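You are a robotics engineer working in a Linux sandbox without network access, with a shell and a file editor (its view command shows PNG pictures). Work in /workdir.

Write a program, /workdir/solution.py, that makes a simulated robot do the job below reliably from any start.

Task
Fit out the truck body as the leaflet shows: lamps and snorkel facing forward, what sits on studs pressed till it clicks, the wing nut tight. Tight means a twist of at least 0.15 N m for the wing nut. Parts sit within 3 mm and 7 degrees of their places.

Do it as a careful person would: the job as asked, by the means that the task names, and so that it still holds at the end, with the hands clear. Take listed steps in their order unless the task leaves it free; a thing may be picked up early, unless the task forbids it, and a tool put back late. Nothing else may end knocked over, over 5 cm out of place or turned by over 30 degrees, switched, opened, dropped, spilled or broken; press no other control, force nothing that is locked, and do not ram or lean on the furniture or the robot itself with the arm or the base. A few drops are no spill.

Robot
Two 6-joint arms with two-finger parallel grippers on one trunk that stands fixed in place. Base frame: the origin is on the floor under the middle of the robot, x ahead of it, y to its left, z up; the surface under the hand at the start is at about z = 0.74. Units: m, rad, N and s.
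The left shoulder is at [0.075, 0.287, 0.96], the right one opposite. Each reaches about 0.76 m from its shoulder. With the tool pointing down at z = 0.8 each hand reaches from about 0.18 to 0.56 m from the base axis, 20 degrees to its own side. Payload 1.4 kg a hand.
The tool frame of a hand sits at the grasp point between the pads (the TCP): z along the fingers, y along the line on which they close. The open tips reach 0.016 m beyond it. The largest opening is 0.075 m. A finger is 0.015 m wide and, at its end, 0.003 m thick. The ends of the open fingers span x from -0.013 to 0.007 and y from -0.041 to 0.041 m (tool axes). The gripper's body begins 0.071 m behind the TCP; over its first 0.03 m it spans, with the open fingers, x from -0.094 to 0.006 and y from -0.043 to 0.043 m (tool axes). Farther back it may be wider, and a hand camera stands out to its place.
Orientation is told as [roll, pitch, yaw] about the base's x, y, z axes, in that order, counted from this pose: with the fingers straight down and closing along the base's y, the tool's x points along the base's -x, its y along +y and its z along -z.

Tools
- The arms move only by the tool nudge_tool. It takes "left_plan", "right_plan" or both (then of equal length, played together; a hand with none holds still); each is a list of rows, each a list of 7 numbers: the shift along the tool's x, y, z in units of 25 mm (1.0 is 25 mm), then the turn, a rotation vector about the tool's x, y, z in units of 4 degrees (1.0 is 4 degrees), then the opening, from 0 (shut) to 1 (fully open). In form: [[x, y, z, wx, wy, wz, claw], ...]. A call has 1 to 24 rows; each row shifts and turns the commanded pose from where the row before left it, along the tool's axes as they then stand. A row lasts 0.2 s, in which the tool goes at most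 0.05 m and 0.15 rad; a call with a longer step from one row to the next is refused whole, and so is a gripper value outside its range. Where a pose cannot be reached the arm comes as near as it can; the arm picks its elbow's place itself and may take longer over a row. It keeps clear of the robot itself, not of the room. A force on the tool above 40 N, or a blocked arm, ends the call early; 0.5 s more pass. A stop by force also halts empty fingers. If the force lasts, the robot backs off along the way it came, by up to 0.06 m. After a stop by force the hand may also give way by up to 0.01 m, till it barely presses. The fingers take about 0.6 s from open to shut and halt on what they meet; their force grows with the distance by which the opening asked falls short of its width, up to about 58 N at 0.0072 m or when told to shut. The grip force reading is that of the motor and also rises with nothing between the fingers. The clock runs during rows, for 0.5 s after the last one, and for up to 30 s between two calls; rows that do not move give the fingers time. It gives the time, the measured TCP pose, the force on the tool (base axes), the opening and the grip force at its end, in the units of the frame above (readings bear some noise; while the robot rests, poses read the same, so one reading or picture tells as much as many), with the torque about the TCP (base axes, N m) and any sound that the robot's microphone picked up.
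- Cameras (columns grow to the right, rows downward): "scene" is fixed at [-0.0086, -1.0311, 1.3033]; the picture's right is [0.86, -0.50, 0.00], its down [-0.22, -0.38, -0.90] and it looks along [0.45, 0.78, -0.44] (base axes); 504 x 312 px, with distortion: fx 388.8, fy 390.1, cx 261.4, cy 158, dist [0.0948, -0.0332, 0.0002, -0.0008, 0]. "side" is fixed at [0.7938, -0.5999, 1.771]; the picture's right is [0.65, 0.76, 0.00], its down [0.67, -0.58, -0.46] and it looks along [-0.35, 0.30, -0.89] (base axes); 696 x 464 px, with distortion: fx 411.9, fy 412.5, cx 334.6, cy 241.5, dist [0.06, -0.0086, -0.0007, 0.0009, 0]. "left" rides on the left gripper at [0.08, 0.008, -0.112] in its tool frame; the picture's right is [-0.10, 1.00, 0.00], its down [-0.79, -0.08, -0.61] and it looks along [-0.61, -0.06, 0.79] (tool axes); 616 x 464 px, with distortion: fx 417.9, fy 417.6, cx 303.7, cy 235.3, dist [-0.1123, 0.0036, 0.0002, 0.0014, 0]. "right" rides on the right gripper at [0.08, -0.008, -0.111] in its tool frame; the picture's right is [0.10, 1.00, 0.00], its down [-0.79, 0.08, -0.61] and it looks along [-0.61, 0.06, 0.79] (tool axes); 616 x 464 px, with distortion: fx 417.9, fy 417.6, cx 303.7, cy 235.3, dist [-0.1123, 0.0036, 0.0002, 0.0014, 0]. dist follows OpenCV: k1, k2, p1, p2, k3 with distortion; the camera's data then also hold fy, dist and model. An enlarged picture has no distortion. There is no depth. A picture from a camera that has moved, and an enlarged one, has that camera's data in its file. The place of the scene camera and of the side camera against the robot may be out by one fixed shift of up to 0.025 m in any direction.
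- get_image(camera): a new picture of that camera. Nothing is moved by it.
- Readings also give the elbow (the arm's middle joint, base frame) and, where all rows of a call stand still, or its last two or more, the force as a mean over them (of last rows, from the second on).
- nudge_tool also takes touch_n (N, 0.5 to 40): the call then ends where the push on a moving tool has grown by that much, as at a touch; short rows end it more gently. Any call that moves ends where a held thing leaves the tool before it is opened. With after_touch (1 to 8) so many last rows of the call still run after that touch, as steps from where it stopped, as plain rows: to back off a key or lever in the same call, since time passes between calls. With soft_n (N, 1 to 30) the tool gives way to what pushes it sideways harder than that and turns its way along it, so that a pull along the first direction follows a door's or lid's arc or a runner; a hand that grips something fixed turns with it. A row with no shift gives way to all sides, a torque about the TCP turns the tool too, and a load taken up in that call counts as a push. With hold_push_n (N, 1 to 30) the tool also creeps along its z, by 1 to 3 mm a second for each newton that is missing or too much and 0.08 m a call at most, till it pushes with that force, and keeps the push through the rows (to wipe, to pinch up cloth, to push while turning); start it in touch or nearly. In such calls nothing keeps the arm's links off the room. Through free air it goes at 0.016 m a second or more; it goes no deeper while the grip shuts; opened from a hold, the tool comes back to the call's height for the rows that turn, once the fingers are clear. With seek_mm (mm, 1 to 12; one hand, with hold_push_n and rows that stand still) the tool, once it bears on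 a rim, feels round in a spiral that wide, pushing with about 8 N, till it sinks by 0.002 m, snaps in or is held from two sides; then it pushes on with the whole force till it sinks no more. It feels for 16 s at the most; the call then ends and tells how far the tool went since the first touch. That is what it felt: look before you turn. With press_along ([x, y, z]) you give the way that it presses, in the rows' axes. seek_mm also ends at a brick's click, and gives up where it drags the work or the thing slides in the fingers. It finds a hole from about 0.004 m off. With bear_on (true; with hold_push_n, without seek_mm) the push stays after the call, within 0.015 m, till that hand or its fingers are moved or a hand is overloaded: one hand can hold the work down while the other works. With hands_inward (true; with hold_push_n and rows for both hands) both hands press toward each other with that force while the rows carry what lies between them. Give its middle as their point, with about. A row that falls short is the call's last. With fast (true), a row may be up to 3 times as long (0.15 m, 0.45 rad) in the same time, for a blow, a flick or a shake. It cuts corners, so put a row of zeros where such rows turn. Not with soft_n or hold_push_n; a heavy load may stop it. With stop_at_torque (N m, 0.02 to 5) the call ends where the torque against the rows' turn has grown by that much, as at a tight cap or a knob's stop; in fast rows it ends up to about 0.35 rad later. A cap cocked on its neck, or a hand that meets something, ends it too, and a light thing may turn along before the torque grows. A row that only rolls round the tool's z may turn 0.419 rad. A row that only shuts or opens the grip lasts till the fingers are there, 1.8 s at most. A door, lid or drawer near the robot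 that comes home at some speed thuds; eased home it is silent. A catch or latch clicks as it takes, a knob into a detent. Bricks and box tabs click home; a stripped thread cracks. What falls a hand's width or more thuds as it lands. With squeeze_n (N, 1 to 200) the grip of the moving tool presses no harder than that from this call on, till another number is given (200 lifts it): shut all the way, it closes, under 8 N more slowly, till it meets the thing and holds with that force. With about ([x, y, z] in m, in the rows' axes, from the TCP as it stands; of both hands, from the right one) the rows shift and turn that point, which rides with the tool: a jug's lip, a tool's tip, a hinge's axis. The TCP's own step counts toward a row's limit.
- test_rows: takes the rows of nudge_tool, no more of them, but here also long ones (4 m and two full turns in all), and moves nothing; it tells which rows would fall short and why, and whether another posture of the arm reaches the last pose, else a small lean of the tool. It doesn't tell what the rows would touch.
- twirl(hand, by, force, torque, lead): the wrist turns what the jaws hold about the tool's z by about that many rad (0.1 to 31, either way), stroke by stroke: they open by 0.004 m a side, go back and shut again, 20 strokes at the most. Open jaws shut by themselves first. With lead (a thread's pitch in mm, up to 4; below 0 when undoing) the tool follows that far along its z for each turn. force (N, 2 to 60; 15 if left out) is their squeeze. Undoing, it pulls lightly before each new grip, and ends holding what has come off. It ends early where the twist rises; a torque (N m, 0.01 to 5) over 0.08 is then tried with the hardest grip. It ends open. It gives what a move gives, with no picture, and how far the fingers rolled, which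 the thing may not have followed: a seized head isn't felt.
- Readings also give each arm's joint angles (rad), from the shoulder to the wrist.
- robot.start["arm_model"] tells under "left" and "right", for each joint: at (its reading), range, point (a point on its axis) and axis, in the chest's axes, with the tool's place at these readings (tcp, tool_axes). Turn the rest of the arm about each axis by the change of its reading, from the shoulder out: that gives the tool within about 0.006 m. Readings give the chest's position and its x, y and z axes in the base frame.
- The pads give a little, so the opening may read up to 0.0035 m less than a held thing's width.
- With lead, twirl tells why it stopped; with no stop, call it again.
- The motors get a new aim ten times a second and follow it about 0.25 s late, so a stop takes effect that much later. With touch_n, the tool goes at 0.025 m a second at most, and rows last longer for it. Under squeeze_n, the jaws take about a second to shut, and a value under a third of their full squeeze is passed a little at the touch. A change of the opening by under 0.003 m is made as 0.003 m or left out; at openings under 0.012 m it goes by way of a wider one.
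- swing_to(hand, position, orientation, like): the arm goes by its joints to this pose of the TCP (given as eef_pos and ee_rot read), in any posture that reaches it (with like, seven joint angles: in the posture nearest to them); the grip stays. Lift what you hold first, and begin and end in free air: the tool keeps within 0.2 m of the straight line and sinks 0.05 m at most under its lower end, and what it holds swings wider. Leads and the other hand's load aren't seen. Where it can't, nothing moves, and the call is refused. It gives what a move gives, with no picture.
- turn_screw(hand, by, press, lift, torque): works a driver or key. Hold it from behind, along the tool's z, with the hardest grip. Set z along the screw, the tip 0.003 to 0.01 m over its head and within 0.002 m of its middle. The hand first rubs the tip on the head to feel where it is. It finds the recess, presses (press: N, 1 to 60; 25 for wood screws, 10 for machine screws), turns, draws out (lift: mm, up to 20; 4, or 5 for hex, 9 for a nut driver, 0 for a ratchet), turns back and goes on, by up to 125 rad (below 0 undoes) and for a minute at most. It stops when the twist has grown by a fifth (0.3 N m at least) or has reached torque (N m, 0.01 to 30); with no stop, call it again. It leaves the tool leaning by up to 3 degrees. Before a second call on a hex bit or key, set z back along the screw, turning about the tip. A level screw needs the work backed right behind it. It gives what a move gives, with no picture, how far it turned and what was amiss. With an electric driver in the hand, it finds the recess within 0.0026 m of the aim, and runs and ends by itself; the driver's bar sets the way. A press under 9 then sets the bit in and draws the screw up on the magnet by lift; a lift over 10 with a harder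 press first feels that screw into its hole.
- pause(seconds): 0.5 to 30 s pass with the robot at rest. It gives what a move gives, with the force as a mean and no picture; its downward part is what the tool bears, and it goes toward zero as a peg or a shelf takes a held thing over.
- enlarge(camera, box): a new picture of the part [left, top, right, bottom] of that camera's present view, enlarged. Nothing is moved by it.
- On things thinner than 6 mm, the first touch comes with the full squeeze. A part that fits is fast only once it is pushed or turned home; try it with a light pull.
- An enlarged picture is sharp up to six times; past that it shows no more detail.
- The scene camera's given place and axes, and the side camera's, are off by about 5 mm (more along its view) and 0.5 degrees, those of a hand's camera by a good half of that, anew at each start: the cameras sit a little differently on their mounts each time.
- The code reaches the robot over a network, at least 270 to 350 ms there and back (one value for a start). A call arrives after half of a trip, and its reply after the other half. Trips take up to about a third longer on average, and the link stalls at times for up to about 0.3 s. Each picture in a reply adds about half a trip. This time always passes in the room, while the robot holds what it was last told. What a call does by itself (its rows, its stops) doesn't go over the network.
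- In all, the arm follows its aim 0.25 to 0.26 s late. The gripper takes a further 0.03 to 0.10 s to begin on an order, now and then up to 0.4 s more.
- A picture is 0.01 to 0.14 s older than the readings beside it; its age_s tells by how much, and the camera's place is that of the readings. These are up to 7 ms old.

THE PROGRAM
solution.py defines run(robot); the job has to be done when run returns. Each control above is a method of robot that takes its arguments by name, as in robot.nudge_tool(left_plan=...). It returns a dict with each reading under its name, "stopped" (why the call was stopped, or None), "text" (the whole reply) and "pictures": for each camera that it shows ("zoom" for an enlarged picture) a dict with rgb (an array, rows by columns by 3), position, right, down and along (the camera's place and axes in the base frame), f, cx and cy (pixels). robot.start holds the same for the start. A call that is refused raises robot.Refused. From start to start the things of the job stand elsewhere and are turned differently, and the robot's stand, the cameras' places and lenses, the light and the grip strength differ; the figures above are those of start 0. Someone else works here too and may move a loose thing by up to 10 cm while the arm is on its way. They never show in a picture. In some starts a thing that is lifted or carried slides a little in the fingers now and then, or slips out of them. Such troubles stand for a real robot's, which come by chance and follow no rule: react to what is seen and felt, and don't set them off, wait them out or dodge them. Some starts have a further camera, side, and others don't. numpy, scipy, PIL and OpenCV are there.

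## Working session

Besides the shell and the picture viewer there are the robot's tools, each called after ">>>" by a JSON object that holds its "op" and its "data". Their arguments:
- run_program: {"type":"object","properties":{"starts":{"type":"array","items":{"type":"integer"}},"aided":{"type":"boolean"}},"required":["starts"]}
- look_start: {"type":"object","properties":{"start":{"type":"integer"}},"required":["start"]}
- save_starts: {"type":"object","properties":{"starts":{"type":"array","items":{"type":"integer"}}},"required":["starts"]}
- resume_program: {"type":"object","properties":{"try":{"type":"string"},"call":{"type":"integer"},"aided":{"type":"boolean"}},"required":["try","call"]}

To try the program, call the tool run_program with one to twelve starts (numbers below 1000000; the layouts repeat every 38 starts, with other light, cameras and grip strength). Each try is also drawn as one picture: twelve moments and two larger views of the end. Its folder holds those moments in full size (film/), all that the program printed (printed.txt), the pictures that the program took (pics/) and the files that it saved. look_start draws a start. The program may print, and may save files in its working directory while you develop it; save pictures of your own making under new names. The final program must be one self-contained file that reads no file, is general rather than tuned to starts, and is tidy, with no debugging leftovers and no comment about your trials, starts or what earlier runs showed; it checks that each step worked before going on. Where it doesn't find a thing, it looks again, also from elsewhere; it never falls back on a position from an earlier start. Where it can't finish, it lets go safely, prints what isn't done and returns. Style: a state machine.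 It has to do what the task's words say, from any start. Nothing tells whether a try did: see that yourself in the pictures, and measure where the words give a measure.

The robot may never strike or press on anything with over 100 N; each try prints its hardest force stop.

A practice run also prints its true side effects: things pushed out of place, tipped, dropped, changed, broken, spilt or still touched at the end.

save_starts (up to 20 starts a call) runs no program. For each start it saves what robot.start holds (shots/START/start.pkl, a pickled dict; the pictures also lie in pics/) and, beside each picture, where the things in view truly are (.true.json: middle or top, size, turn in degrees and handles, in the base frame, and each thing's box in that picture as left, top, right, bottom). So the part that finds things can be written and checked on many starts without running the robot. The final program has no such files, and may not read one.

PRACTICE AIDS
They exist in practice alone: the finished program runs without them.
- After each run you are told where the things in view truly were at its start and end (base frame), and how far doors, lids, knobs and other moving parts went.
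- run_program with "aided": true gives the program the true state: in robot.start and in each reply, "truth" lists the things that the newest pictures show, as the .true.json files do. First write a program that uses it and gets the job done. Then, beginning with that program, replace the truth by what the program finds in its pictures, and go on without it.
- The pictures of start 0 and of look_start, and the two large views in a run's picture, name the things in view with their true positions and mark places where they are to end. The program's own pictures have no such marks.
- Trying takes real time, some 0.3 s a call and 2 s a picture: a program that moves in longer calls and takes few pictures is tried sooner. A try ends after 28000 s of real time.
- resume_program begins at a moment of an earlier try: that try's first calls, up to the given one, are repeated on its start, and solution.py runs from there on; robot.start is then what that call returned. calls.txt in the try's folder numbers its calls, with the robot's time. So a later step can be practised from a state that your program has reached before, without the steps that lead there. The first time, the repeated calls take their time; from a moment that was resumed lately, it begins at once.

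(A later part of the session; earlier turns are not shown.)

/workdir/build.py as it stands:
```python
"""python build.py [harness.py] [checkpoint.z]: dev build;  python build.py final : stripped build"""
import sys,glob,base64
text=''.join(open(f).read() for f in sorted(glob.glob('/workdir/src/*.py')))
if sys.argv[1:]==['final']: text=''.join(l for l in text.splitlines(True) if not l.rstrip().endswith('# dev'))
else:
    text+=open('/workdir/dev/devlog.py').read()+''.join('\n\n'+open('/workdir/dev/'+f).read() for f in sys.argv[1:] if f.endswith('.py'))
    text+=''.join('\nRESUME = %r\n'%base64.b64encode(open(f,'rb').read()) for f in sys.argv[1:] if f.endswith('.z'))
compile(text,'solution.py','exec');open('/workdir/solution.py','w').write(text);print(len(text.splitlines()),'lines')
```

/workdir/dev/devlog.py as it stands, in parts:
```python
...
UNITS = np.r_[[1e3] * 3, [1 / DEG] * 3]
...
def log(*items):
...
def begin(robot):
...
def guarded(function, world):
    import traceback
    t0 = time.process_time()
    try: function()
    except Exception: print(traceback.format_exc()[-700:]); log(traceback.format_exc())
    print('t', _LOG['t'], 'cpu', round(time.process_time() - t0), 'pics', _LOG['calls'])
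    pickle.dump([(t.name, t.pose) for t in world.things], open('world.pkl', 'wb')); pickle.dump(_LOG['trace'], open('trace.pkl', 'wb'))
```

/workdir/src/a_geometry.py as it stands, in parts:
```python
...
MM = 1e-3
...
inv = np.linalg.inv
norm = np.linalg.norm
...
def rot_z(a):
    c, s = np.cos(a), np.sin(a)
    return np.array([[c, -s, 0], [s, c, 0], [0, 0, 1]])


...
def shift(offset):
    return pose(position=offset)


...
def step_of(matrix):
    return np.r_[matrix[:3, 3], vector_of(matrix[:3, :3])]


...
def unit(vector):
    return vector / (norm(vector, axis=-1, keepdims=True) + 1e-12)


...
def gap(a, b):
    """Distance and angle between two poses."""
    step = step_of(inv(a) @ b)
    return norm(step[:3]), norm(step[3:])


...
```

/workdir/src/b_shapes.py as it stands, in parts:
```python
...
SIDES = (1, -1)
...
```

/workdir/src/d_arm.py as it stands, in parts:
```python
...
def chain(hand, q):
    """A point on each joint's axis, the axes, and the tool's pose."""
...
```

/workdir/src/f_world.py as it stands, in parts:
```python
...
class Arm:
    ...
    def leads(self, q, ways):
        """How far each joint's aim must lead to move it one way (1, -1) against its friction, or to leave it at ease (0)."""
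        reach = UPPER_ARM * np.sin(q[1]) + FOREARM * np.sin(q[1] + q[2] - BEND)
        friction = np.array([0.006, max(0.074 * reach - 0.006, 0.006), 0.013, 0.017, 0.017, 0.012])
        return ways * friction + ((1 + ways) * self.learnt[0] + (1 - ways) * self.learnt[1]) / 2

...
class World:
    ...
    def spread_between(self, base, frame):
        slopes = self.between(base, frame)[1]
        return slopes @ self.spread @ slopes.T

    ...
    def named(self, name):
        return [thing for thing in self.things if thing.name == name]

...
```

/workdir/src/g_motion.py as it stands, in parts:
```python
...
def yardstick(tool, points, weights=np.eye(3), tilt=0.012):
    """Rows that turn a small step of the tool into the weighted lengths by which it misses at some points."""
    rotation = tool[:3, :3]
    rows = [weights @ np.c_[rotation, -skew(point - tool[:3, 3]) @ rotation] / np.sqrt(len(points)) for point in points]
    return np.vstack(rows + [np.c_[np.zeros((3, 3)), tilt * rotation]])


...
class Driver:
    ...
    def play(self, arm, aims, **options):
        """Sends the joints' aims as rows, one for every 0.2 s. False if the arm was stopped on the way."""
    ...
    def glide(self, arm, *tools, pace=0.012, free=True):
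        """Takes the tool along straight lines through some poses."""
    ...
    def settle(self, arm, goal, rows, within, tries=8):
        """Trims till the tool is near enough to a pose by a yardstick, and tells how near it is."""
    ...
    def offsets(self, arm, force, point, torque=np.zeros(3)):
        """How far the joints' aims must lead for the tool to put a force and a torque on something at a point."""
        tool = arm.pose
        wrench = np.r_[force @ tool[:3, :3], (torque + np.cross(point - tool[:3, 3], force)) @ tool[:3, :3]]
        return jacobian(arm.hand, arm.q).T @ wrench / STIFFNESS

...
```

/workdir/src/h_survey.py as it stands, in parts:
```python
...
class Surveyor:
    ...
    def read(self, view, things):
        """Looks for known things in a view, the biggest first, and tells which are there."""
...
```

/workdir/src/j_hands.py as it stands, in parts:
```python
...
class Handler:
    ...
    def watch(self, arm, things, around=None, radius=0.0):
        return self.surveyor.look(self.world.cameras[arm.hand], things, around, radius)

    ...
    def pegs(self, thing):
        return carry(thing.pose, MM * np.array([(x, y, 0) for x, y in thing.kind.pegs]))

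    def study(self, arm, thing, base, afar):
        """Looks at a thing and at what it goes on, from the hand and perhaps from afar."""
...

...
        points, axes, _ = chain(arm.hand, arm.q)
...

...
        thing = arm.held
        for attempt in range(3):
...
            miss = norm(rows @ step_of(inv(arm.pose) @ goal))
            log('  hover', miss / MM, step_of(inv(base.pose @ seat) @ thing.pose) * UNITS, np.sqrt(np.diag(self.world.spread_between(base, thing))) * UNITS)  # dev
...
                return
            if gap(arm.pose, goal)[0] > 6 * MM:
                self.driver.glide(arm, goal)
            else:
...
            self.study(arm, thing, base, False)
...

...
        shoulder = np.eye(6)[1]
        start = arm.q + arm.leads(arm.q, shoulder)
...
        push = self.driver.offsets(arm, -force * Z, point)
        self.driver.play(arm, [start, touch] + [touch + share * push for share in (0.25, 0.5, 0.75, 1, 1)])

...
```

```bash
cd /workdir; grep  "feel\|landed\|felt\|!!" runs/030_start14/log.txt | cut -c1-130
```

```text
 352.8   landed [-3.33 0.59 5.72 0.28 0.37 0.69] F [-0.70 0.50 5.10] 50.00
 354.2    feel 0 [-1.04 -1.21 0] [-1.54 -1.10 0.10] drag 0.90 short -0.24 sunk -0.10
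 355.6    feel 1 [1.74 -0.08 0] [0.17 0.65 -0.10] drag 0.85 short 1.28 sunk 0.10
 357.0    feel 2 [-1.09 1.53 -0.10] [-1.10 -0.27 -0.72] drag 1.11 short 1.03 sunk 0.72
 358.4    feel 3 [-0.58 -1.93 -0.72] [-0.39 -1.70 -0.31] drag 1.31 short 0.16 sunk 0.31
 359.9    feel 4 [2.01 0.78 -0.31] [1.16 -0.34 -0.64] drag 1.35 short 1.40 sunk 0.64
 361.3    feel 5 [-1.98 1.17 -0.64] [-0.95 -1.70 -0.42] drag 1.63 short 2.18 sunk 0.42
 362.7    feel 6 [0.31 -2.42 -0.42] [4.86 -2.65 0.61] drag 2.06 short -4.07 sunk -0.61
 364.2    feel 7 [1.81 1.83 0] [4.23 -1.66 -0.15] drag 1.25 short 4.25 sunk 0.15
 365.6    feel 8 [-2.70 0.32 -0.15] [2.40 -3.21 -0.23] drag 2.10 short 5.87 sunk 0.23
 367.0    feel 9 [1.49 -2.44 -0.23] [-7.37 3.94 0.30] drag 3.27 short -10.89 sunk -0.30
 368.4    feel 10 [1.06 2.81 0] [0.38 3.10 0.09] drag 1.09 short 0.71 sunk -0.09
 369.9    feel 11 [-3.00 -0.93 0] [-1.18 -0.29 -0.12] drag 1.24 short 1.66 sunk 0.12
 371.2    feel 12 [2.70 -1.87 -0.12] [4.06 -1.98 0.59] drag 1.57 short -1.30 sunk -0.59
 372.7    feel 13 [-0.20 3.41 0] [2.49 -1.50 -0.19] drag 1.31 short 5.52 sunk 0.19
 372.7   felt False [-4.93 -1.83 5.53 -0.14 1.58 1.07] F [2.40 -3 7.80] 50.00
 406.3   landed [1.72 0.29 1.14 -0.04 0.58 -0.03] F [0 0.10 4.20] 50.00
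 407.7    feel 0 [0.72 1.43 0] [0.80 0.50 -1.67] drag 0.90 short 0.79 sunk 1.67
 409.1    feel 1 [-1.71 -0.34 -1.67] [-1.41 -1.39 -1.31] drag 1.06 short -0.06 sunk 1.31
 410.6    feel 2 [1.42 -1.23 -1.31] [0.84 -0.08 -0.33] drag 1.05 short 0.52 sunk 0.33
 412.0    feel 3 [0.10 2.02 -0.33] [0.26 0.10 -1.59] drag 1.15 short 1.86 sunk 1.59
 413.4    feel 4 [-1.76 -1.25 -1.59] [-1.76 -1.69 0.08] drag 1.52 short -0.24 sunk -0.08
 414.8    feel 5 [2.20 -0.66 0] [1.65 0.61 -0.26] drag 1.48 short 0.21 sunk 0.26
 416.2    feel 6 [-0.88 2.27 -0.26] [-0.51 -0.49 -1.28] drag 1.52 short 1.83 sunk 1.28
 417.6    feel 7 [-1.32 -2.22 -1.28] [-1.65 -2.39 0.55] drag 1.88 short -0.30 sunk -0.55
 419.1    feel 8 [2.70 0.34 0] [1.50 0.63 -0.22] drag 1.82 short 0.86 sunk 0.22
 420.5    feel 9 [-2.03 2.01 -0.22] [-1.59 -1.33 -1.02] drag 2.00 short 1.63 sunk 1.02
 422.0    feel 10 [-0.35 -2.98 -1.02] [-0.04 -1.52 0.43] drag 2.32 short 0.98 sunk -0.43
 423.4    feel 11 [2.68 1.63 0] [1.85 0.86 -0.68] drag 2.52 short 1.13 sunk 0.68
 424.8    feel 12 [-3.07 1.16 -0.68] [-2.06 -2.26 -0.87] drag 2.75 short 1.22 sunk 0.87
 426.3    feel 13 [1.01 -3.27 -0.87] [1.97 -0.32 0.37] drag 2.99 short 0.01 sunk -0.37
 426.3   felt False [1.31 -1.66 1.51 0.07 0.25 0.55] F [-9.60 8.20 1.20] 50.00
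 440.5   landed [-1.46 2.23 5.72 1.42 0.96 0.17] F [-4.70 3.90 4.40] 50.00
 441.9    feel 0 [-0.60 -1.48 0] [-1.24 -1.22 0.37] drag 0.90 short 0.01 sunk -0.37
 443.3    feel 1 [1.67 0.47 0] [0.17 0.84 -0.06] drag 0.90 short 1.11 sunk 0.06
 444.7    feel 2 [-1.52 1.11 -0.06] [-1.55 -1.22 -0.79] drag 1.12 short 0.33 sunk 0.79
 446.2    feel 3 [0.06 -2.02 -0.79] [2.94 -2.19 0.29] drag 1.19 short -2.66 sunk -0.29
 447.6    feel 4 [1.66 1.38 0] [3.27 -0.87 -0.21] drag 0.66 short 2.66 sunk 0.21
 449.0    feel 5 [-2.25 0.48 -0.21] [1.81 -2.25 -0.80] drag 1.19 short 4.59 sunk 0.80
 450.4    feel 6 [1.06 -2.20 -0.80] [-2.02 -1.96 0.42] drag 2.11 short -3.09 sunk -0.42
 451.9    feel 7 [1.14 2.32 0] [1.36 0.58 -1.04] drag 1.49 short 1.27 sunk 1.04
 453.3    feel 8 [-2.66 -0.56 -1.04] [-1.68 -1.84 -0.69] drag 1.74 short 0.60 sunk 0.69
 454.9    feel 9 [2.19 -1.84 -0.69] [8.19 -1.64 -0.11] drag 1.86 short -6.00 sunk 0.11
 456.3    feel 10 [0.11 3.00 -0.11] [6.50 -2.67 -0.63] drag 0.66 short 8.36 sunk 0.63
 457.7    feel 11 [-2.55 -1.84 -0.63] [3.50 -3.13 -0.89] drag 2.34 short 6.14 sunk 0.89
 459.1    feel 12 [3.15 -0.91 -0.89] [1.71 5.69 -1.04] drag 3.56 short -6.74 sunk 1.04
 460.5    feel 13 [-1.27 3.17 -1.04] [-0.83 0.79 -5.08] drag 2.21 short -1.20 sunk 5.08
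 460.5   felt True [-0.64 3.02 0.63 1.58 1.25 -0.39] F [6.10 -1.40 7.20] 50.00
 494.0   landed [-2.20 -0.63 5.22 0.48 -0.67 -0.42] F [-3.30 3.50 4.10] 50.00
 495.6    feel 0 [1.23 -1.02 0] [1.38 -1.07 0.17] drag 0.90 short -0.15 sunk -0.17
 497.0    feel 1 [0.05 1.74 0] [1.15 -0.95 -1.21] drag 0.87 short 2.90 sunk 1.21
 498.4    feel 2 [-1.51 -1.12 -1.21] [-0.84 -2.28 0.10] drag 1.45 short 0.60 sunk -0.10
 499.8    feel 3 [1.95 -0.54 0] [2.95 -0.35 -0.16] drag 1.57 short -0.96 sunk 0.16
 501.3    feel 4 [-0.83 2.00 -0.16] [0.74 -2.02 -0.73] drag 1.38 short 3.45 sunk 0.73
 502.7    feel 5 [-1.13 -2.00 -0.73] [-4.99 -2.45 0.54] drag 2.07 short -3.85 sunk -0.54
 504.1    feel 6 [2.41 0.36 0] [-1.02 -0.89 -0.18] drag 1.30 short 3.65 sunk 0.18
 505.5    feel 7 [-1.87 1.78 -0.18] [-2.45 -0.52 -0.52] drag 2.03 short 2.01 sunk 0.52
 506.9    feel 8 [-0.26 -2.71 -0.52] [4.71 -5.04 0.84] drag 2.43 short -5.16 sunk -0.84
 508.3    feel 9 [2.41 1.54 0] [2.97 -3.35 -0.02] drag 1.40 short 4.80 sunk 0.02
 509.7    feel 10 [-2.83 1.00 -0.02] [1.11 -3.96 -0.58] drag 2.36 short 6.13 sunk 0.58
 511.1    feel 11 [1.00 -2.98 -0.58] [-0.94 5.88 0.04] drag 3.59 short -9.02 sunk -0.04
 512.5    feel 12 [1.81 2.74 0] [5.28 -1.80 -0.05] drag 1.78 short -5.70 sunk 0.05
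 514.0    feel 13 [-3.41 -0.27 -0.05] [3.33 -2.46 -0.33] drag 0.64 short 7.02 sunk 0.33
 514.0   felt False [-4.81 -3.84 4.89 0.16 0.27 -1.41] F [6.40 -4.60 9.50] 50.00
 553.9   landed [2.11 0.76 5.00 -0.13 -0.07 -0.02] F [-1.30 -0.40 3.40] 50.00
 555.3    feel 0 [-1.32 0.90 0] [-0.68 -1.14 -4.10] drag 0.90 short 1.68 sunk 4.10
 555.3   felt True [1.00 1.49 0.90 -0.16 0.27 -0.97] F [4.10 -5 8.10] 50.00
 585.6   landed [-2.30 1.84 5.40 -0.19 -0.00 -0.41] F [-2 3 5.70] 50.00
 587.0    feel 0 [1.35 0.86 0] [0.87 0.86 -0.01] drag 0.90 short 0.40 sunk 0.01
 588.5    feel 1 [-1.64 0.58 -0.01] [-1.13 -1.16 0.02] drag 0.98 short 0.31 sunk -0.02
 589.9    feel 2 [0.60 -1.78 0] [-0.28 -0.34 0.16] drag 1.04 short 1.31 sunk -0.16
 591.3    feel 3 [1.11 1.69 0] [0.97 1.02 -1.12] drag 1.31 short 0.63 sunk 1.12
 592.8    feel 4 [-2.15 -0.18 -1.12] [-1.11 -1.81 -0.72] drag 1.43 short 0.39 sunk 0.72
 594.2    feel 5 [1.56 -1.69 -0.72] [2.76 -1.25 0.13] drag 1.51 short -1.22 sunk -0.13
 595.6    feel 6 [0.40 2.41 0] [1.92 -1.43 -0.95] drag 1.27 short 4.05 sunk 0.95
 597.0    feel 7 [-2.26 -1.24 -0.95] [-0.02 -2.80 -0.64] drag 2.08 short 2.31 sunk 0.64
 598.5    feel 8 [2.50 -1.08 -0.64] [6.69 2.60 -0.19] drag 2.54 short -5.54 sunk 0.19
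 599.9    feel 9 [-0.72 2.77 -0.19] [4.12 0.08 -0.15] drag 1.43 short 4.90 sunk 0.15
 601.3    feel 10 [-1.82 -2.39 -0.15] [-9.99 -6.11 0.53] drag 2.41 short -8.98 sunk -0.53
 602.9    feel 11 [3.14 0.04 0] [-1.31 -1.19 0.13] drag 0.61 short 4.55 sunk -0.13
 604.4    feel 12 [-2.05 2.56 0] [-1.70 -0.29 -0.98] drag 1.52 short 2.86 sunk 0.98
 605.8    feel 13 [-0.79 -3.33 -0.98] [0.36 -5.76 0.95] drag 2.10 short -2.66 sunk -0.95
 605.8   felt False [-8.07 1.73 6.35 -0.30 0.97 -0.16] F [-7 8.80 2.10] 50.00
 650.6   landed [-0.42 -1.61 5.33 -0.08 -0.30 -0.40] F [-2.50 1.90 4.60] 50.00
 652.0    feel 0 [1.60 -0.05 0] [1.10 0.57 0.07] drag 0.90 short 0.52 sunk -0.07
 653.5    feel 1 [-1.03 1.40 0] [-0.55 -0.60 -0.07] drag 1.00 short 1.18 sunk 0.07
 655.0    feel 2 [-0.51 -1.81 -0.07] [-0.08 -2.37 0.65] drag 1.24 short -0.58 sunk -0.65
 656.4    feel 3 [1.87 0.76 0] [1.14 -0.68 -0.06] drag 1.12 short 1.61 sunk 0.06
 657.8    feel 4 [-1.88 1.07 -0.06] [-0.53 -1.87 -0.75] drag 1.44 short 2.64 sunk 0.75
 659.2    feel 5 [0.33 -2.28 -0.75] [4.32 -2.91 0.18] drag 1.97 short -3.87 sunk -0.18
 660.7    feel 6 [1.69 1.76 0] [3.64 -2.51 -0.18] drag 1.20 short 4.68 sunk 0.18
 662.2    feel 7 [-2.57 0.26 -0.18] [1.74 -2.93 -0.60] drag 2.13 short 5.23 sunk 0.60
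 663.6    feel 8 [1.45 -2.30 -0.60] [-3.98 3.38 -5.11] drag 3.18 short -7.42 sunk 5.11
 663.6   felt True [3.13 2.21 0.22 0.98 -1.63 0.27] F [-5.20 5.30 2.10] 50.00
 678.9   landed [-0.79 0.89 5.44 0.51 0.06 -0.22] F [-1.70 1.80 5] 50.00
 680.3    feel 0 [1.46 -0.66 0] [0.92 0.23 0.03] drag 0.90 short 0.86 sunk -0.03
 681.7    feel 1 [-0.41 1.69 0] [0.76 0.25 -0.74] drag 1.07 short 1.86 sunk 0.74
 683.2    feel 2 [-1.17 -1.47 -0.74] [-1.10 -2.14 0.30] drag 1.44 short -0.39 sunk -0.30
 684.6    feel 3 [2.02 -0.02 0] [1.86 0.09 -0.22] drag 1.37 short 0.07 sunk 0.22
 686.0    feel 4 [-1.32 1.71 -0.22] [-0.64 -0.25 -0.68] drag 1.38 short 1.50 sunk 0.68
 687.5    feel 5 [-0.57 -2.23 -0.68] [-0.36 -1.89 0.03] drag 1.68 short 0.33 sunk -0.03
 688.9    feel 6 [2.24 0.97 0] [3.50 2.06 -0.09] drag 1.74 short -1.66 sunk 0.09
 690.3    feel 7 [-2.27 1.23 -0.09] [0.17 -0.65 -0.33] drag 1.41 short 2.14 sunk 0.33
 692.0    feel 8 [0.45 -2.68 -0.33] [1.02 -7.14 0.69] drag 1.84 short -4.49 sunk -0.69
 693.4    feel 9 [1.93 2.11 0] [3.62 -4.96 -0.69] drag 0.94 short 6.87 sunk 0.69
 694.9    feel 10 [-2.99 0.23 -0.69] [0.17 -4.96 -0.91] drag 2.32 short 5.70 sunk 0.91
 696.4    feel 11 [1.73 -2.62 -0.91] [2.21 4.19 -5.01] drag 3.46 short -5.93 sunk 5.01
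 696.4   felt True [3.30 -1.50 0.43 0.43 -1.12 1.24] F [-8.40 3.80 2.20] 50.00
```

```bash
cd /workdir; python - <<'EOF'
p='src/j_hands.py';s=open(p).read()
i=s.index("    def drop_line(")
s=s[:i]+'''    def bearings(self, arm, point):
        """How a point on the hand moves for a turn of the shoulder that lowers it, of the trunk, and of the wrist as it slides on."""
        points, axes, _ = chain(arm.hand, arm.q)
        ways = np.cross(axes, point - points)
        wrist = np.sign(ways[3, 2])
        return ways[1], ways[0], wrist * (ways[3] - ways[1] * ways[3, 2] / ways[1, 2]), wrist

    def hover(self, arm, base, seat, short, above=3.5 * MM):
        """Brings the held thing to where the shoulder alone will lower it onto its studs, or some way short of them."""
        thing = arm.held
        for attempt in range(3):
            down, _, onward, _ = self.bearings(arm, self.pegs(thing).mean(0))
            way = down / down[2]
            goal = shift(above * way - short * unit(onward)) @ self.goal(arm, base, seat, thing.kind.entry * MM)
            rows = yardstick(arm.pose, self.pegs(thing), np.eye(3) - np.outer(way, Z) + 0.2 * np.outer(Z, Z), 0.025)
            miss = norm(rows @ step_of(inv(arm.pose) @ goal))
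            log('  hover', miss / MM, step_of(inv(base.pose @ seat) @ thing.pose) * UNITS, np.sqrt(np.diag(self.world.spread_between(base, thing))) * UNITS)  # dev
            if attempt and miss < (0.7 + 0.3 * attempt) * MM:
                return
            if gap(arm.pose, goal)[0] > 6 * MM:
                self.driver.glide(arm, goal)
            else:
                self.driver.settle(arm, goal, rows, 0.6 * MM, 5)
            self.study(arm, thing, base, False)
        self.driver.settle(arm, goal, rows, 0.6 * MM, 5)

    def land(self, arm, point, drop, force=3.0):
        """Lowers a point on the hand by the shoulder till it bears on something."""
        shoulder = np.eye(6)[1]
        start = arm.q + arm.leads(arm.q, shoulder)
        touch = start - shoulder * max(drop, 0) / self.bearings(arm, point)[0][2]
        push = self.driver.offsets(arm, -force * Z, point)
        self.driver.play(arm, [start, touch] + [touch + share * push for share in (0.25, 0.5, 0.75, 1, 1)])

    def feel(self, arm, centre, reach, force=3.0):
        """Sweeps the held thing from side to side on top of its studs, creeping on. True once it has dropped onto them."""
        point = first = self.pegs(arm.held).mean(0)
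        drag, urge = 0.3 * force, 0.008
        for side in SIDES * 8:
            _, sideways, onward, wrist = self.bearings(arm, point)
            across, q = side * unit(sideways), arm.q.copy()
            q[0] += side * ((centre - point) @ across + reach) / norm(sideways)
            q[3] += wrist * urge
            aim = q + arm.leads(q, np.array([side, 1, 0, 0, 0, 0])) + self.driver.offsets(arm, drag * across - force * Z, point)
            self.driver.play(arm, [arm.aim + share * (aim - arm.aim) for share in (0.6, 0.75, 0.9, 1)])
            before, point = point, self.pegs(arm.held).mean(0)
            log('   feel', (point - centre) @ unit(sideways) / MM, (point - centre) @ unit(onward) / MM, 'drag', drag, 'urge', urge / MM, 'sunk', (first - point)[2] / MM)  # dev
            if first[2] - point[2] > 2.6 * MM:
                return True
            if (point - centre) @ unit(onward) > reach:
                break
            drag = np.clip(drag + 0.1 * (reach - (point - centre) @ across) / MM, 0, 0.8 * force)
            urge = np.clip(urge + 0.8 * (0.8 * MM - (point - before) @ unit(onward)) / norm(onward), -0.02, 0.06)
        return False
'''
open(p,'w').write(s)
EOF
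cat > dev/e14.py <<'EOF'
def run(robot):
    W, D, S, extra = begin(robot); H = Handler(S); rng = np.random.default_rng(0)
    def go():
        seat, hand = extra; arm = W.arms[hand]; thing = arm.held; base = W.named('truck')[0]
        rel = lambda: step_of(inv(base.pose @ seat) @ thing.pose)
        state = lambda tag: log('  ' + tag, rel() * UNITS, 'F', arm.force, arm.width / MM)
        D.glide(arm, H.goal(arm, base, seat, 0.03)); H.watch(arm, W.things); H.study(arm, thing, base, False)
        for k in range(8):
            s2 = shift((0.0012, -0.0001, 0) + 0.0013 * rot_z(k * 2.4)[:, 0]) @ seat
            H.hover(arm, base, s2, 0.0025)
            H.land(arm, H.pegs(thing).mean(0), rel()[2] - thing.kind.entry * MM, 3); state('landed')
            ok = H.feel(arm, (base.pose @ s2)[:3, 3], 0.003); state(f'felt {ok}')
            D.glide(arm, shift(0.012 * Z) @ arm.pose, free=False); state('lifted')
    guarded(go, W)
EOF
python build.py e14.py runs/018_start14/k0133_cooleraligned.z
```

```text
2143 lines
```

>>> {"op": "resume_program", "data": {"try": "018_start14", "call": 133}}

```text
start 14: the program ran to its end; ended at 628 s after 188 calls; force stops 0; side effects: cool box is still touched; picture: runs/031_start14/film.png
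truly, at the start (base frame, m): truck body middle [0.467, -0.247, 0.818], turned -87.0 degrees; fuel can middle [0.628, 0.021, 0.763], turned 53.0 degrees; water can middle [0.315, -0.161, 0.763], turned -80.0 degrees; model extinguisher middle [0.545, 0.228, 0.763], turned 74.0 degrees; spare tyre middle [0.313, 0.284, 0.757], turned 80.0 degrees; roof rack middle [0.546, -0.646, 0.756], turned -160.0 degrees; spot lamp middle [0.253, -0.17, 0.747], turned 170.0 degrees; spot lamp middle [0.263, -0.276, 0.747], turned -32.0 degrees; spot lamp middle [0.289, -0.427, 0.747], turned -64.0 degrees; spot lamp middle [0.296, -0.593, 0.747], turned 5.0 degrees; recovery board middle [0.272, -0.079, 0.756], turned -83.0 degrees; recovery board middle [0.322, -0.072, 0.756], turned -83.0 degrees; cargo case middle [0.309, -0.222, 0.754], turned -171.0 degrees; snorkel middle [0.31, -0.683, 0.748], turned 10.0 degrees; winch middle [0.617, -0.305, 0.751], turned -77.0 degrees; bull bar middle [0.382, -0.65, 0.748], turned -170.0 degrees
truly, at the end (base frame, m): truck body middle [0.467, -0.247, 0.818], turned -87.0 degrees; water can middle [0.315, -0.161, 0.763], turned -80.0 degrees; spare tyre middle [0.313, 0.284, 0.757], turned 80.0 degrees; roof rack middle [0.546, -0.646, 0.756], turned -160.0 degrees; spot lamp middle [0.253, -0.17, 0.747], turned 170.0 degrees; spot lamp middle [0.263, -0.276, 0.747], turned -32.0 degrees; spot lamp middle [0.289, -0.427, 0.747], turned -64.0 degrees; spot lamp middle [0.296, -0.593, 0.747], turned 5.0 degrees; recovery board middle [0.272, -0.079, 0.756], turned -83.0 degrees; recovery board middle [0.322, -0.072, 0.756], turned -83.0 degrees; cargo case middle [0.309, -0.222, 0.754], turned -171.0 degrees; snorkel middle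 [0.31, -0.683, 0.748], turned 10.0 degrees; winch middle [0.617, -0.305, 0.751], turned -77.0 degrees; bull bar middle [0.382, -0.65, 0.748], turned -170.0 degrees; cool box middle [0.411, -0.143, 0.842], turned -88.0 degrees; wing nut middle [0.355, 0.079, 0.747], turned 150.0 degrees
t 628.2 cpu 13 pics 22
```

```bash
cd /workdir; grep  "feel\|landed\|felt\|!!" runs/031_start14/log.txt | cut -c1-75
```

```text
 335.2   landed [-0.22 1.69 4.82 0.38 0.13 0.20] F [-3.30 1.90 6.40] 50.00
 336.8    feel 1.33 -2.56 drag 0.90 urge 8.00 sunk 0.13
 338.4    feel -1.65 -2.33 drag 1.07 urge 9.83 sunk -0.25
 340.1    feel 1.23 -2.52 drag 1.20 urge 11.62 sunk 0.08
 341.7    feel -1.84 -2.43 drag 1.38 urge 14.76 sunk -0.39
 343.3    feel 1.33 -2.41 drag 1.50 urge 17.00 sunk 0.07
 345.0    feel -1.81 -2.21 drag 1.66 urge 19.49 sunk -0.48
 346.6    feel 3.18 -2.20 drag 1.78 urge 21.39 sunk 0.21
 348.2    feel 0.25 -2.69 drag 1.76 urge 23.90 sunk 4.15
 348.2   felt True [-0.16 1.48 0.67 0.79 0.10 0.42] F [4.50 -1.60 6.70] 50.
 367.9   landed [2.94 0.64 5.19 0.24 -0.29 -0.35] F [-3.50 3.70 5.20] 50.00
 369.5    feel 2.37 -3.19 drag 0.90 urge 8.00 sunk 0.12
 371.1    feel -1.10 -3.27 drag 0.96 urge 9.94 sunk -0.09
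 372.9    feel 1.92 -3.07 drag 1.15 urge 12.69 sunk 0.11
 374.5    feel -1.15 -2.95 drag 1.26 urge 14.58 sunk -0.15
 376.1    feel 2.30 -1.81 drag 1.45 urge 16.77 sunk 4.39
 376.1   felt True [2.66 -1.53 0.80 0.43 -0.02 -0.33] F [0.40 -4.20 5.40] 5
 405.0   landed [0.91 3.63 5.66 0.12 0.31 0.34] F [-6.90 7.30 4] 50.00
 406.6    feel 1.80 -2.75 drag 0.90 urge 8.00 sunk 0.23
 408.3    feel -1.67 -2.80 drag 1.02 urge 9.33 sunk -0.06
 410.1    feel 1.74 -2.52 drag 1.15 urge 12.01 sunk 0.16
 411.8    feel -1.77 -2.68 drag 1.28 urge 13.69 sunk -0.05
 413.4    feel 1.90 -2.60 drag 1.40 urge 16.76 sunk 0.30
 415.1    feel -1.65 -2.22 drag 1.51 urge 19.08 sunk -0.27
 416.7    feel 2.55 -2.33 drag 1.65 urge 20.47 sunk 0.23
 418.5    feel -9.65 -1.10 drag 1.69 urge 23.37 sunk -0.48
 420.1    feel 2.53 0.12 drag 1.03 urge 22.09 sunk -0.00
 421.8    feel -1.71 0.42 drag 1.07 urge 21.47 sunk -0.12
 423.4    feel 1.96 0.26 drag 1.20 urge 23.25 sunk 0.25
 425.0    feel -1.68 0.47 drag 1.31 urge 26.34 sunk -0.14
 426.6    feel 2.63 0.52 drag 1.44 urge 28.26 sunk 0.17
 428.2    feel -0.71 1.25 drag 1.48 urge 30.66 sunk -0.41
 429.8    feel 4.11 1.88 drag 1.71 urge 30.97 sunk -0.03
 431.4    feel -3.27 3.17 drag 1.60 urge 31.53 sunk -0.57
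 431.4   felt False [-5.94 2.08 6.23 -0.02 1.75 -0.02] F [-4.20 7.80 4] 50.
 441.5   landed [1.42 0.85 0.72 0.35 -0.78 0.32] F [-1.50 1.50 6.50] 50.00
 443.2    feel 3.90 -3.09 drag 0.90 urge 8.00 sunk 0.37
 444.9    feel 0.14 -3.00 drag 0.81 urge 8.34 sunk 0.09
 446.5    feel 3.72 -3.03 drag 1.12 urge 10.63 sunk 0.56
 448.1    feel -0.06 -3.01 drag 1.05 urge 13.20 sunk 0.23
 449.8    feel 3.53 -2.78 drag 1.35 urge 15.73 sunk 0.35
 451.4    feel -0.34 -2.85 drag 1.29 urge 17.50 sunk -0.03
 453.1    feel 4.00 -2.48 drag 1.56 urge 20.32 sunk 0.42
 454.6    feel -0.50 -2.90 drag 1.46 urge 21.67 sunk 0.64
 456.3    feel 3.94 -3.02 drag 1.71 urge 25.59 sunk 1.14
 457.9    feel -0.57 -2.71 drag 1.62 urge 28.49 sunk 0.38
 459.6    feel 3.85 -2.58 drag 1.86 urge 30.13 sunk 0.94
 461.2    feel -0.80 -2.67 drag 1.77 urge 32.24 sunk 0.48
 462.8    feel 4.20 -2.63 drag 1.99 urge 35.13 sunk 0.85
 464.6    feel -1.01 -2.61 drag 1.87 urge 37.51 sunk 0.48
 466.2    feel 4.07 -2.66 drag 2.07 urge 40.08 sunk 0.91
 467.8    feel -0.92 -2.22 drag 1.97 urge 42.77 sunk 0.13
 467.8   felt False [-0.77 1.09 0.59 0.82 -0.02 0.27] F [4.60 0.20 8.30] 50
 485.1   landed [2.67 2.59 5.35 0.73 -0.65 -0.01] F [-0.60 0.30 5.90] 50.00
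 486.7    feel 1.92 -3.48 drag 0.90 urge 8.00 sunk 0.28
 488.4    feel -2.35 -3.43 drag 1.01 urge 10.63 sunk -0.05
 490.1    feel 2.11 -3.43 drag 1.07 urge 12.98 sunk 0.34
 491.7    feel -2.65 -3.25 drag 1.16 urge 15.51 sunk -0.08
 493.3    feel 2.06 -3.22 drag 1.20 urge 17.51 sunk 0.27
 494.9    feel -2.84 -3.15 drag 1.29 urge 19.96 sunk -0.08
 496.6    feel 2.37 -2.73 drag 1.31 urge 22.28 sunk 0.28
 498.2    feel -2.41 -0.76 drag 1.37 urge 23.54 sunk 4.15
 498.2   felt True [-0.81 2.66 1.21 0.70 -0.20 -0.21] F [1.20 3.50 5.30] 50
 517.4   landed [0.16 3.01 5.74 0.46 -0.37 -0.78] F [1.70 -2.10 6.90] 50.00
 519.0    feel 1.14 -3.27 drag 0.90 urge 8.00 sunk 0.78
 520.6    feel -3.47 -3.26 drag 1.09 urge 10.39 sunk 0.37
 522.2    feel 1.06 -3.13 drag 1.04 urge 12.88 sunk 0.72
 523.9    feel -3.52 -3.25 drag 1.23 urge 15.05 sunk 0.22
 525.5    feel 1.37 -3.05 drag 1.18 urge 17.95 sunk 0.66
 527.1    feel -3.60 -3.16 drag 1.34 urge 19.88 sunk 0.15
 528.7    feel 1.36 -3.03 drag 1.28 urge 22.75 sunk 0.78
 530.3    feel -3.68 -2.43 drag 1.45 urge 24.95 sunk 0.01
 531.9    feel 4.73 -1.07 drag 1.38 urge 25.60 sunk 0.91
 533.5    feel -0.70 -1.40 drag 1.21 urge 23.97 sunk 0.81
 535.1    feel 4.64 -1.60 drag 1.44 urge 27.70 sunk 1.74
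 536.8    feel -0.42 -1.44 drag 1.27 urge 30.85 sunk 1.15
 538.4    feel 4.50 -1.54 drag 1.53 urge 32.97 sunk 1.63
 540.1    feel -0.69 -1.33 drag 1.38 urge 35.79 sunk 1.09
 541.7    feel 4.89 -2.02 drag 1.61 urge 37.77 sunk 5.11
 541.7   felt True [2.39 -1.88 0.63 0.43 -0.19 -0.29] F [-1.60 -1.30 6.30] 
 556.6   landed [1.84 0.63 0.94 0.66 -0.03 -0.37] F [-1.50 1.70 4] 50.00
 558.3    feel 2.00 -3.02 drag 0.90 urge 8.00 sunk 0.51
 559.9    feel -2.68 -2.80 drag 1.00 urge 9.85 sunk -0.01
 561.7    feel 2.16 -2.47 drag 1.03 urge 11.69 sunk 0.48
 563.4    feel -2.61 -2.25 drag 1.12 urge 13.22 sunk 0.14
 565.0    feel 1.80 -2.28 drag 1.16 urge 15.11 sunk 0.73
 566.6    feel -2.92 -2.06 drag 1.28 urge 17.78 sunk 0.10
 568.2    feel 1.94 -2.45 drag 1.28 urge 19.66 sunk 0.73
 569.8    feel -2.80 -2.41 drag 1.39 urge 23.46 sunk 0.17
 571.4    feel 2.32 -2.09 drag 1.41 urge 25.91 sunk 0.58
 573.0    feel -2.81 -2.12 drag 1.48 urge 27.48 sunk 0.08
 574.7    feel 2.29 -1.98 drag 1.50 urge 30.14 sunk 0.67
 576.3    feel -3.02 -2.06 drag 1.57 urge 32.28 sunk 0.17
 577.9    feel 2.47 -2.05 drag 1.57 urge 35.11 sunk 0.69
 579.5    feel -2.76 -1.67 drag 1.62 urge 37.66 sunk -0.03
 581.2    feel 2.64 -1.81 drag 1.64 urge 39.07 sunk 0.59
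 582.8    feel -3.03 -1.94 drag 1.68 urge 42.07 sunk 0.03
 582.8   felt False [-1.20 2.34 0.91 1.29 0.55 -0.60] F [0.70 4.10 6.70] 50
 599.9   landed [2.02 2.79 5.36 0.78 -0.36 0.20] F [-4.40 5.20 4.70] 50.00
 601.5    feel 2.97 -2.88 drag 0.90 urge 8.00 sunk 0.14
 603.1    feel -1.29 -2.71 drag 0.90 urge 10.08 sunk -0.62
 604.7    feel 2.72 -2.80 drag 1.07 urge 12.11 sunk 0.23
 606.4    feel -1.40 -2.58 drag 1.10 urge 14.88 sunk -0.29
 608.0    feel 3.09 -2.56 drag 1.26 urge 16.75 sunk 0.07
 609.6    feel -2.15 -2.77 drag 1.25 urge 19.23 sunk -0.22
 611.2    feel 2.06 -2.47 drag 1.34 urge 22.47 sunk 0.16
 613.1    feel -8.98 0.08 drag 1.43 urge 24.08 sunk -0.39
 614.7    feel -0.41 1.40 drag 0.83 urge 18.70 sunk 0.09
 616.3    feel -5.28 1.21 drag 1.18 urge 17.63 sunk -0.13
 617.9    feel -0.83 1.43 drag 0.95 urge 20.70 sunk 0.18
 619.5    feel -5.48 1.52 drag 1.33 urge 22.68 sunk -0.21
 621.2    feel 0.59 1.74 drag 1.08 urge 24.88 sunk 0.32
 622.8    feel -4.28 2.04 drag 1.32 urge 26.84 sunk -0.47
 624.4    feel 0.53 2.02 drag 1.20 urge 28.45 sunk 0.05
 626.0    feel -4.19 2.22 drag 1.44 urge 31.12 sunk -0.53
 626.0   felt False [-5.02 3.24 5.89 0.96 0.98 -0.29] F [2.70 0.80 7.70] 50
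```

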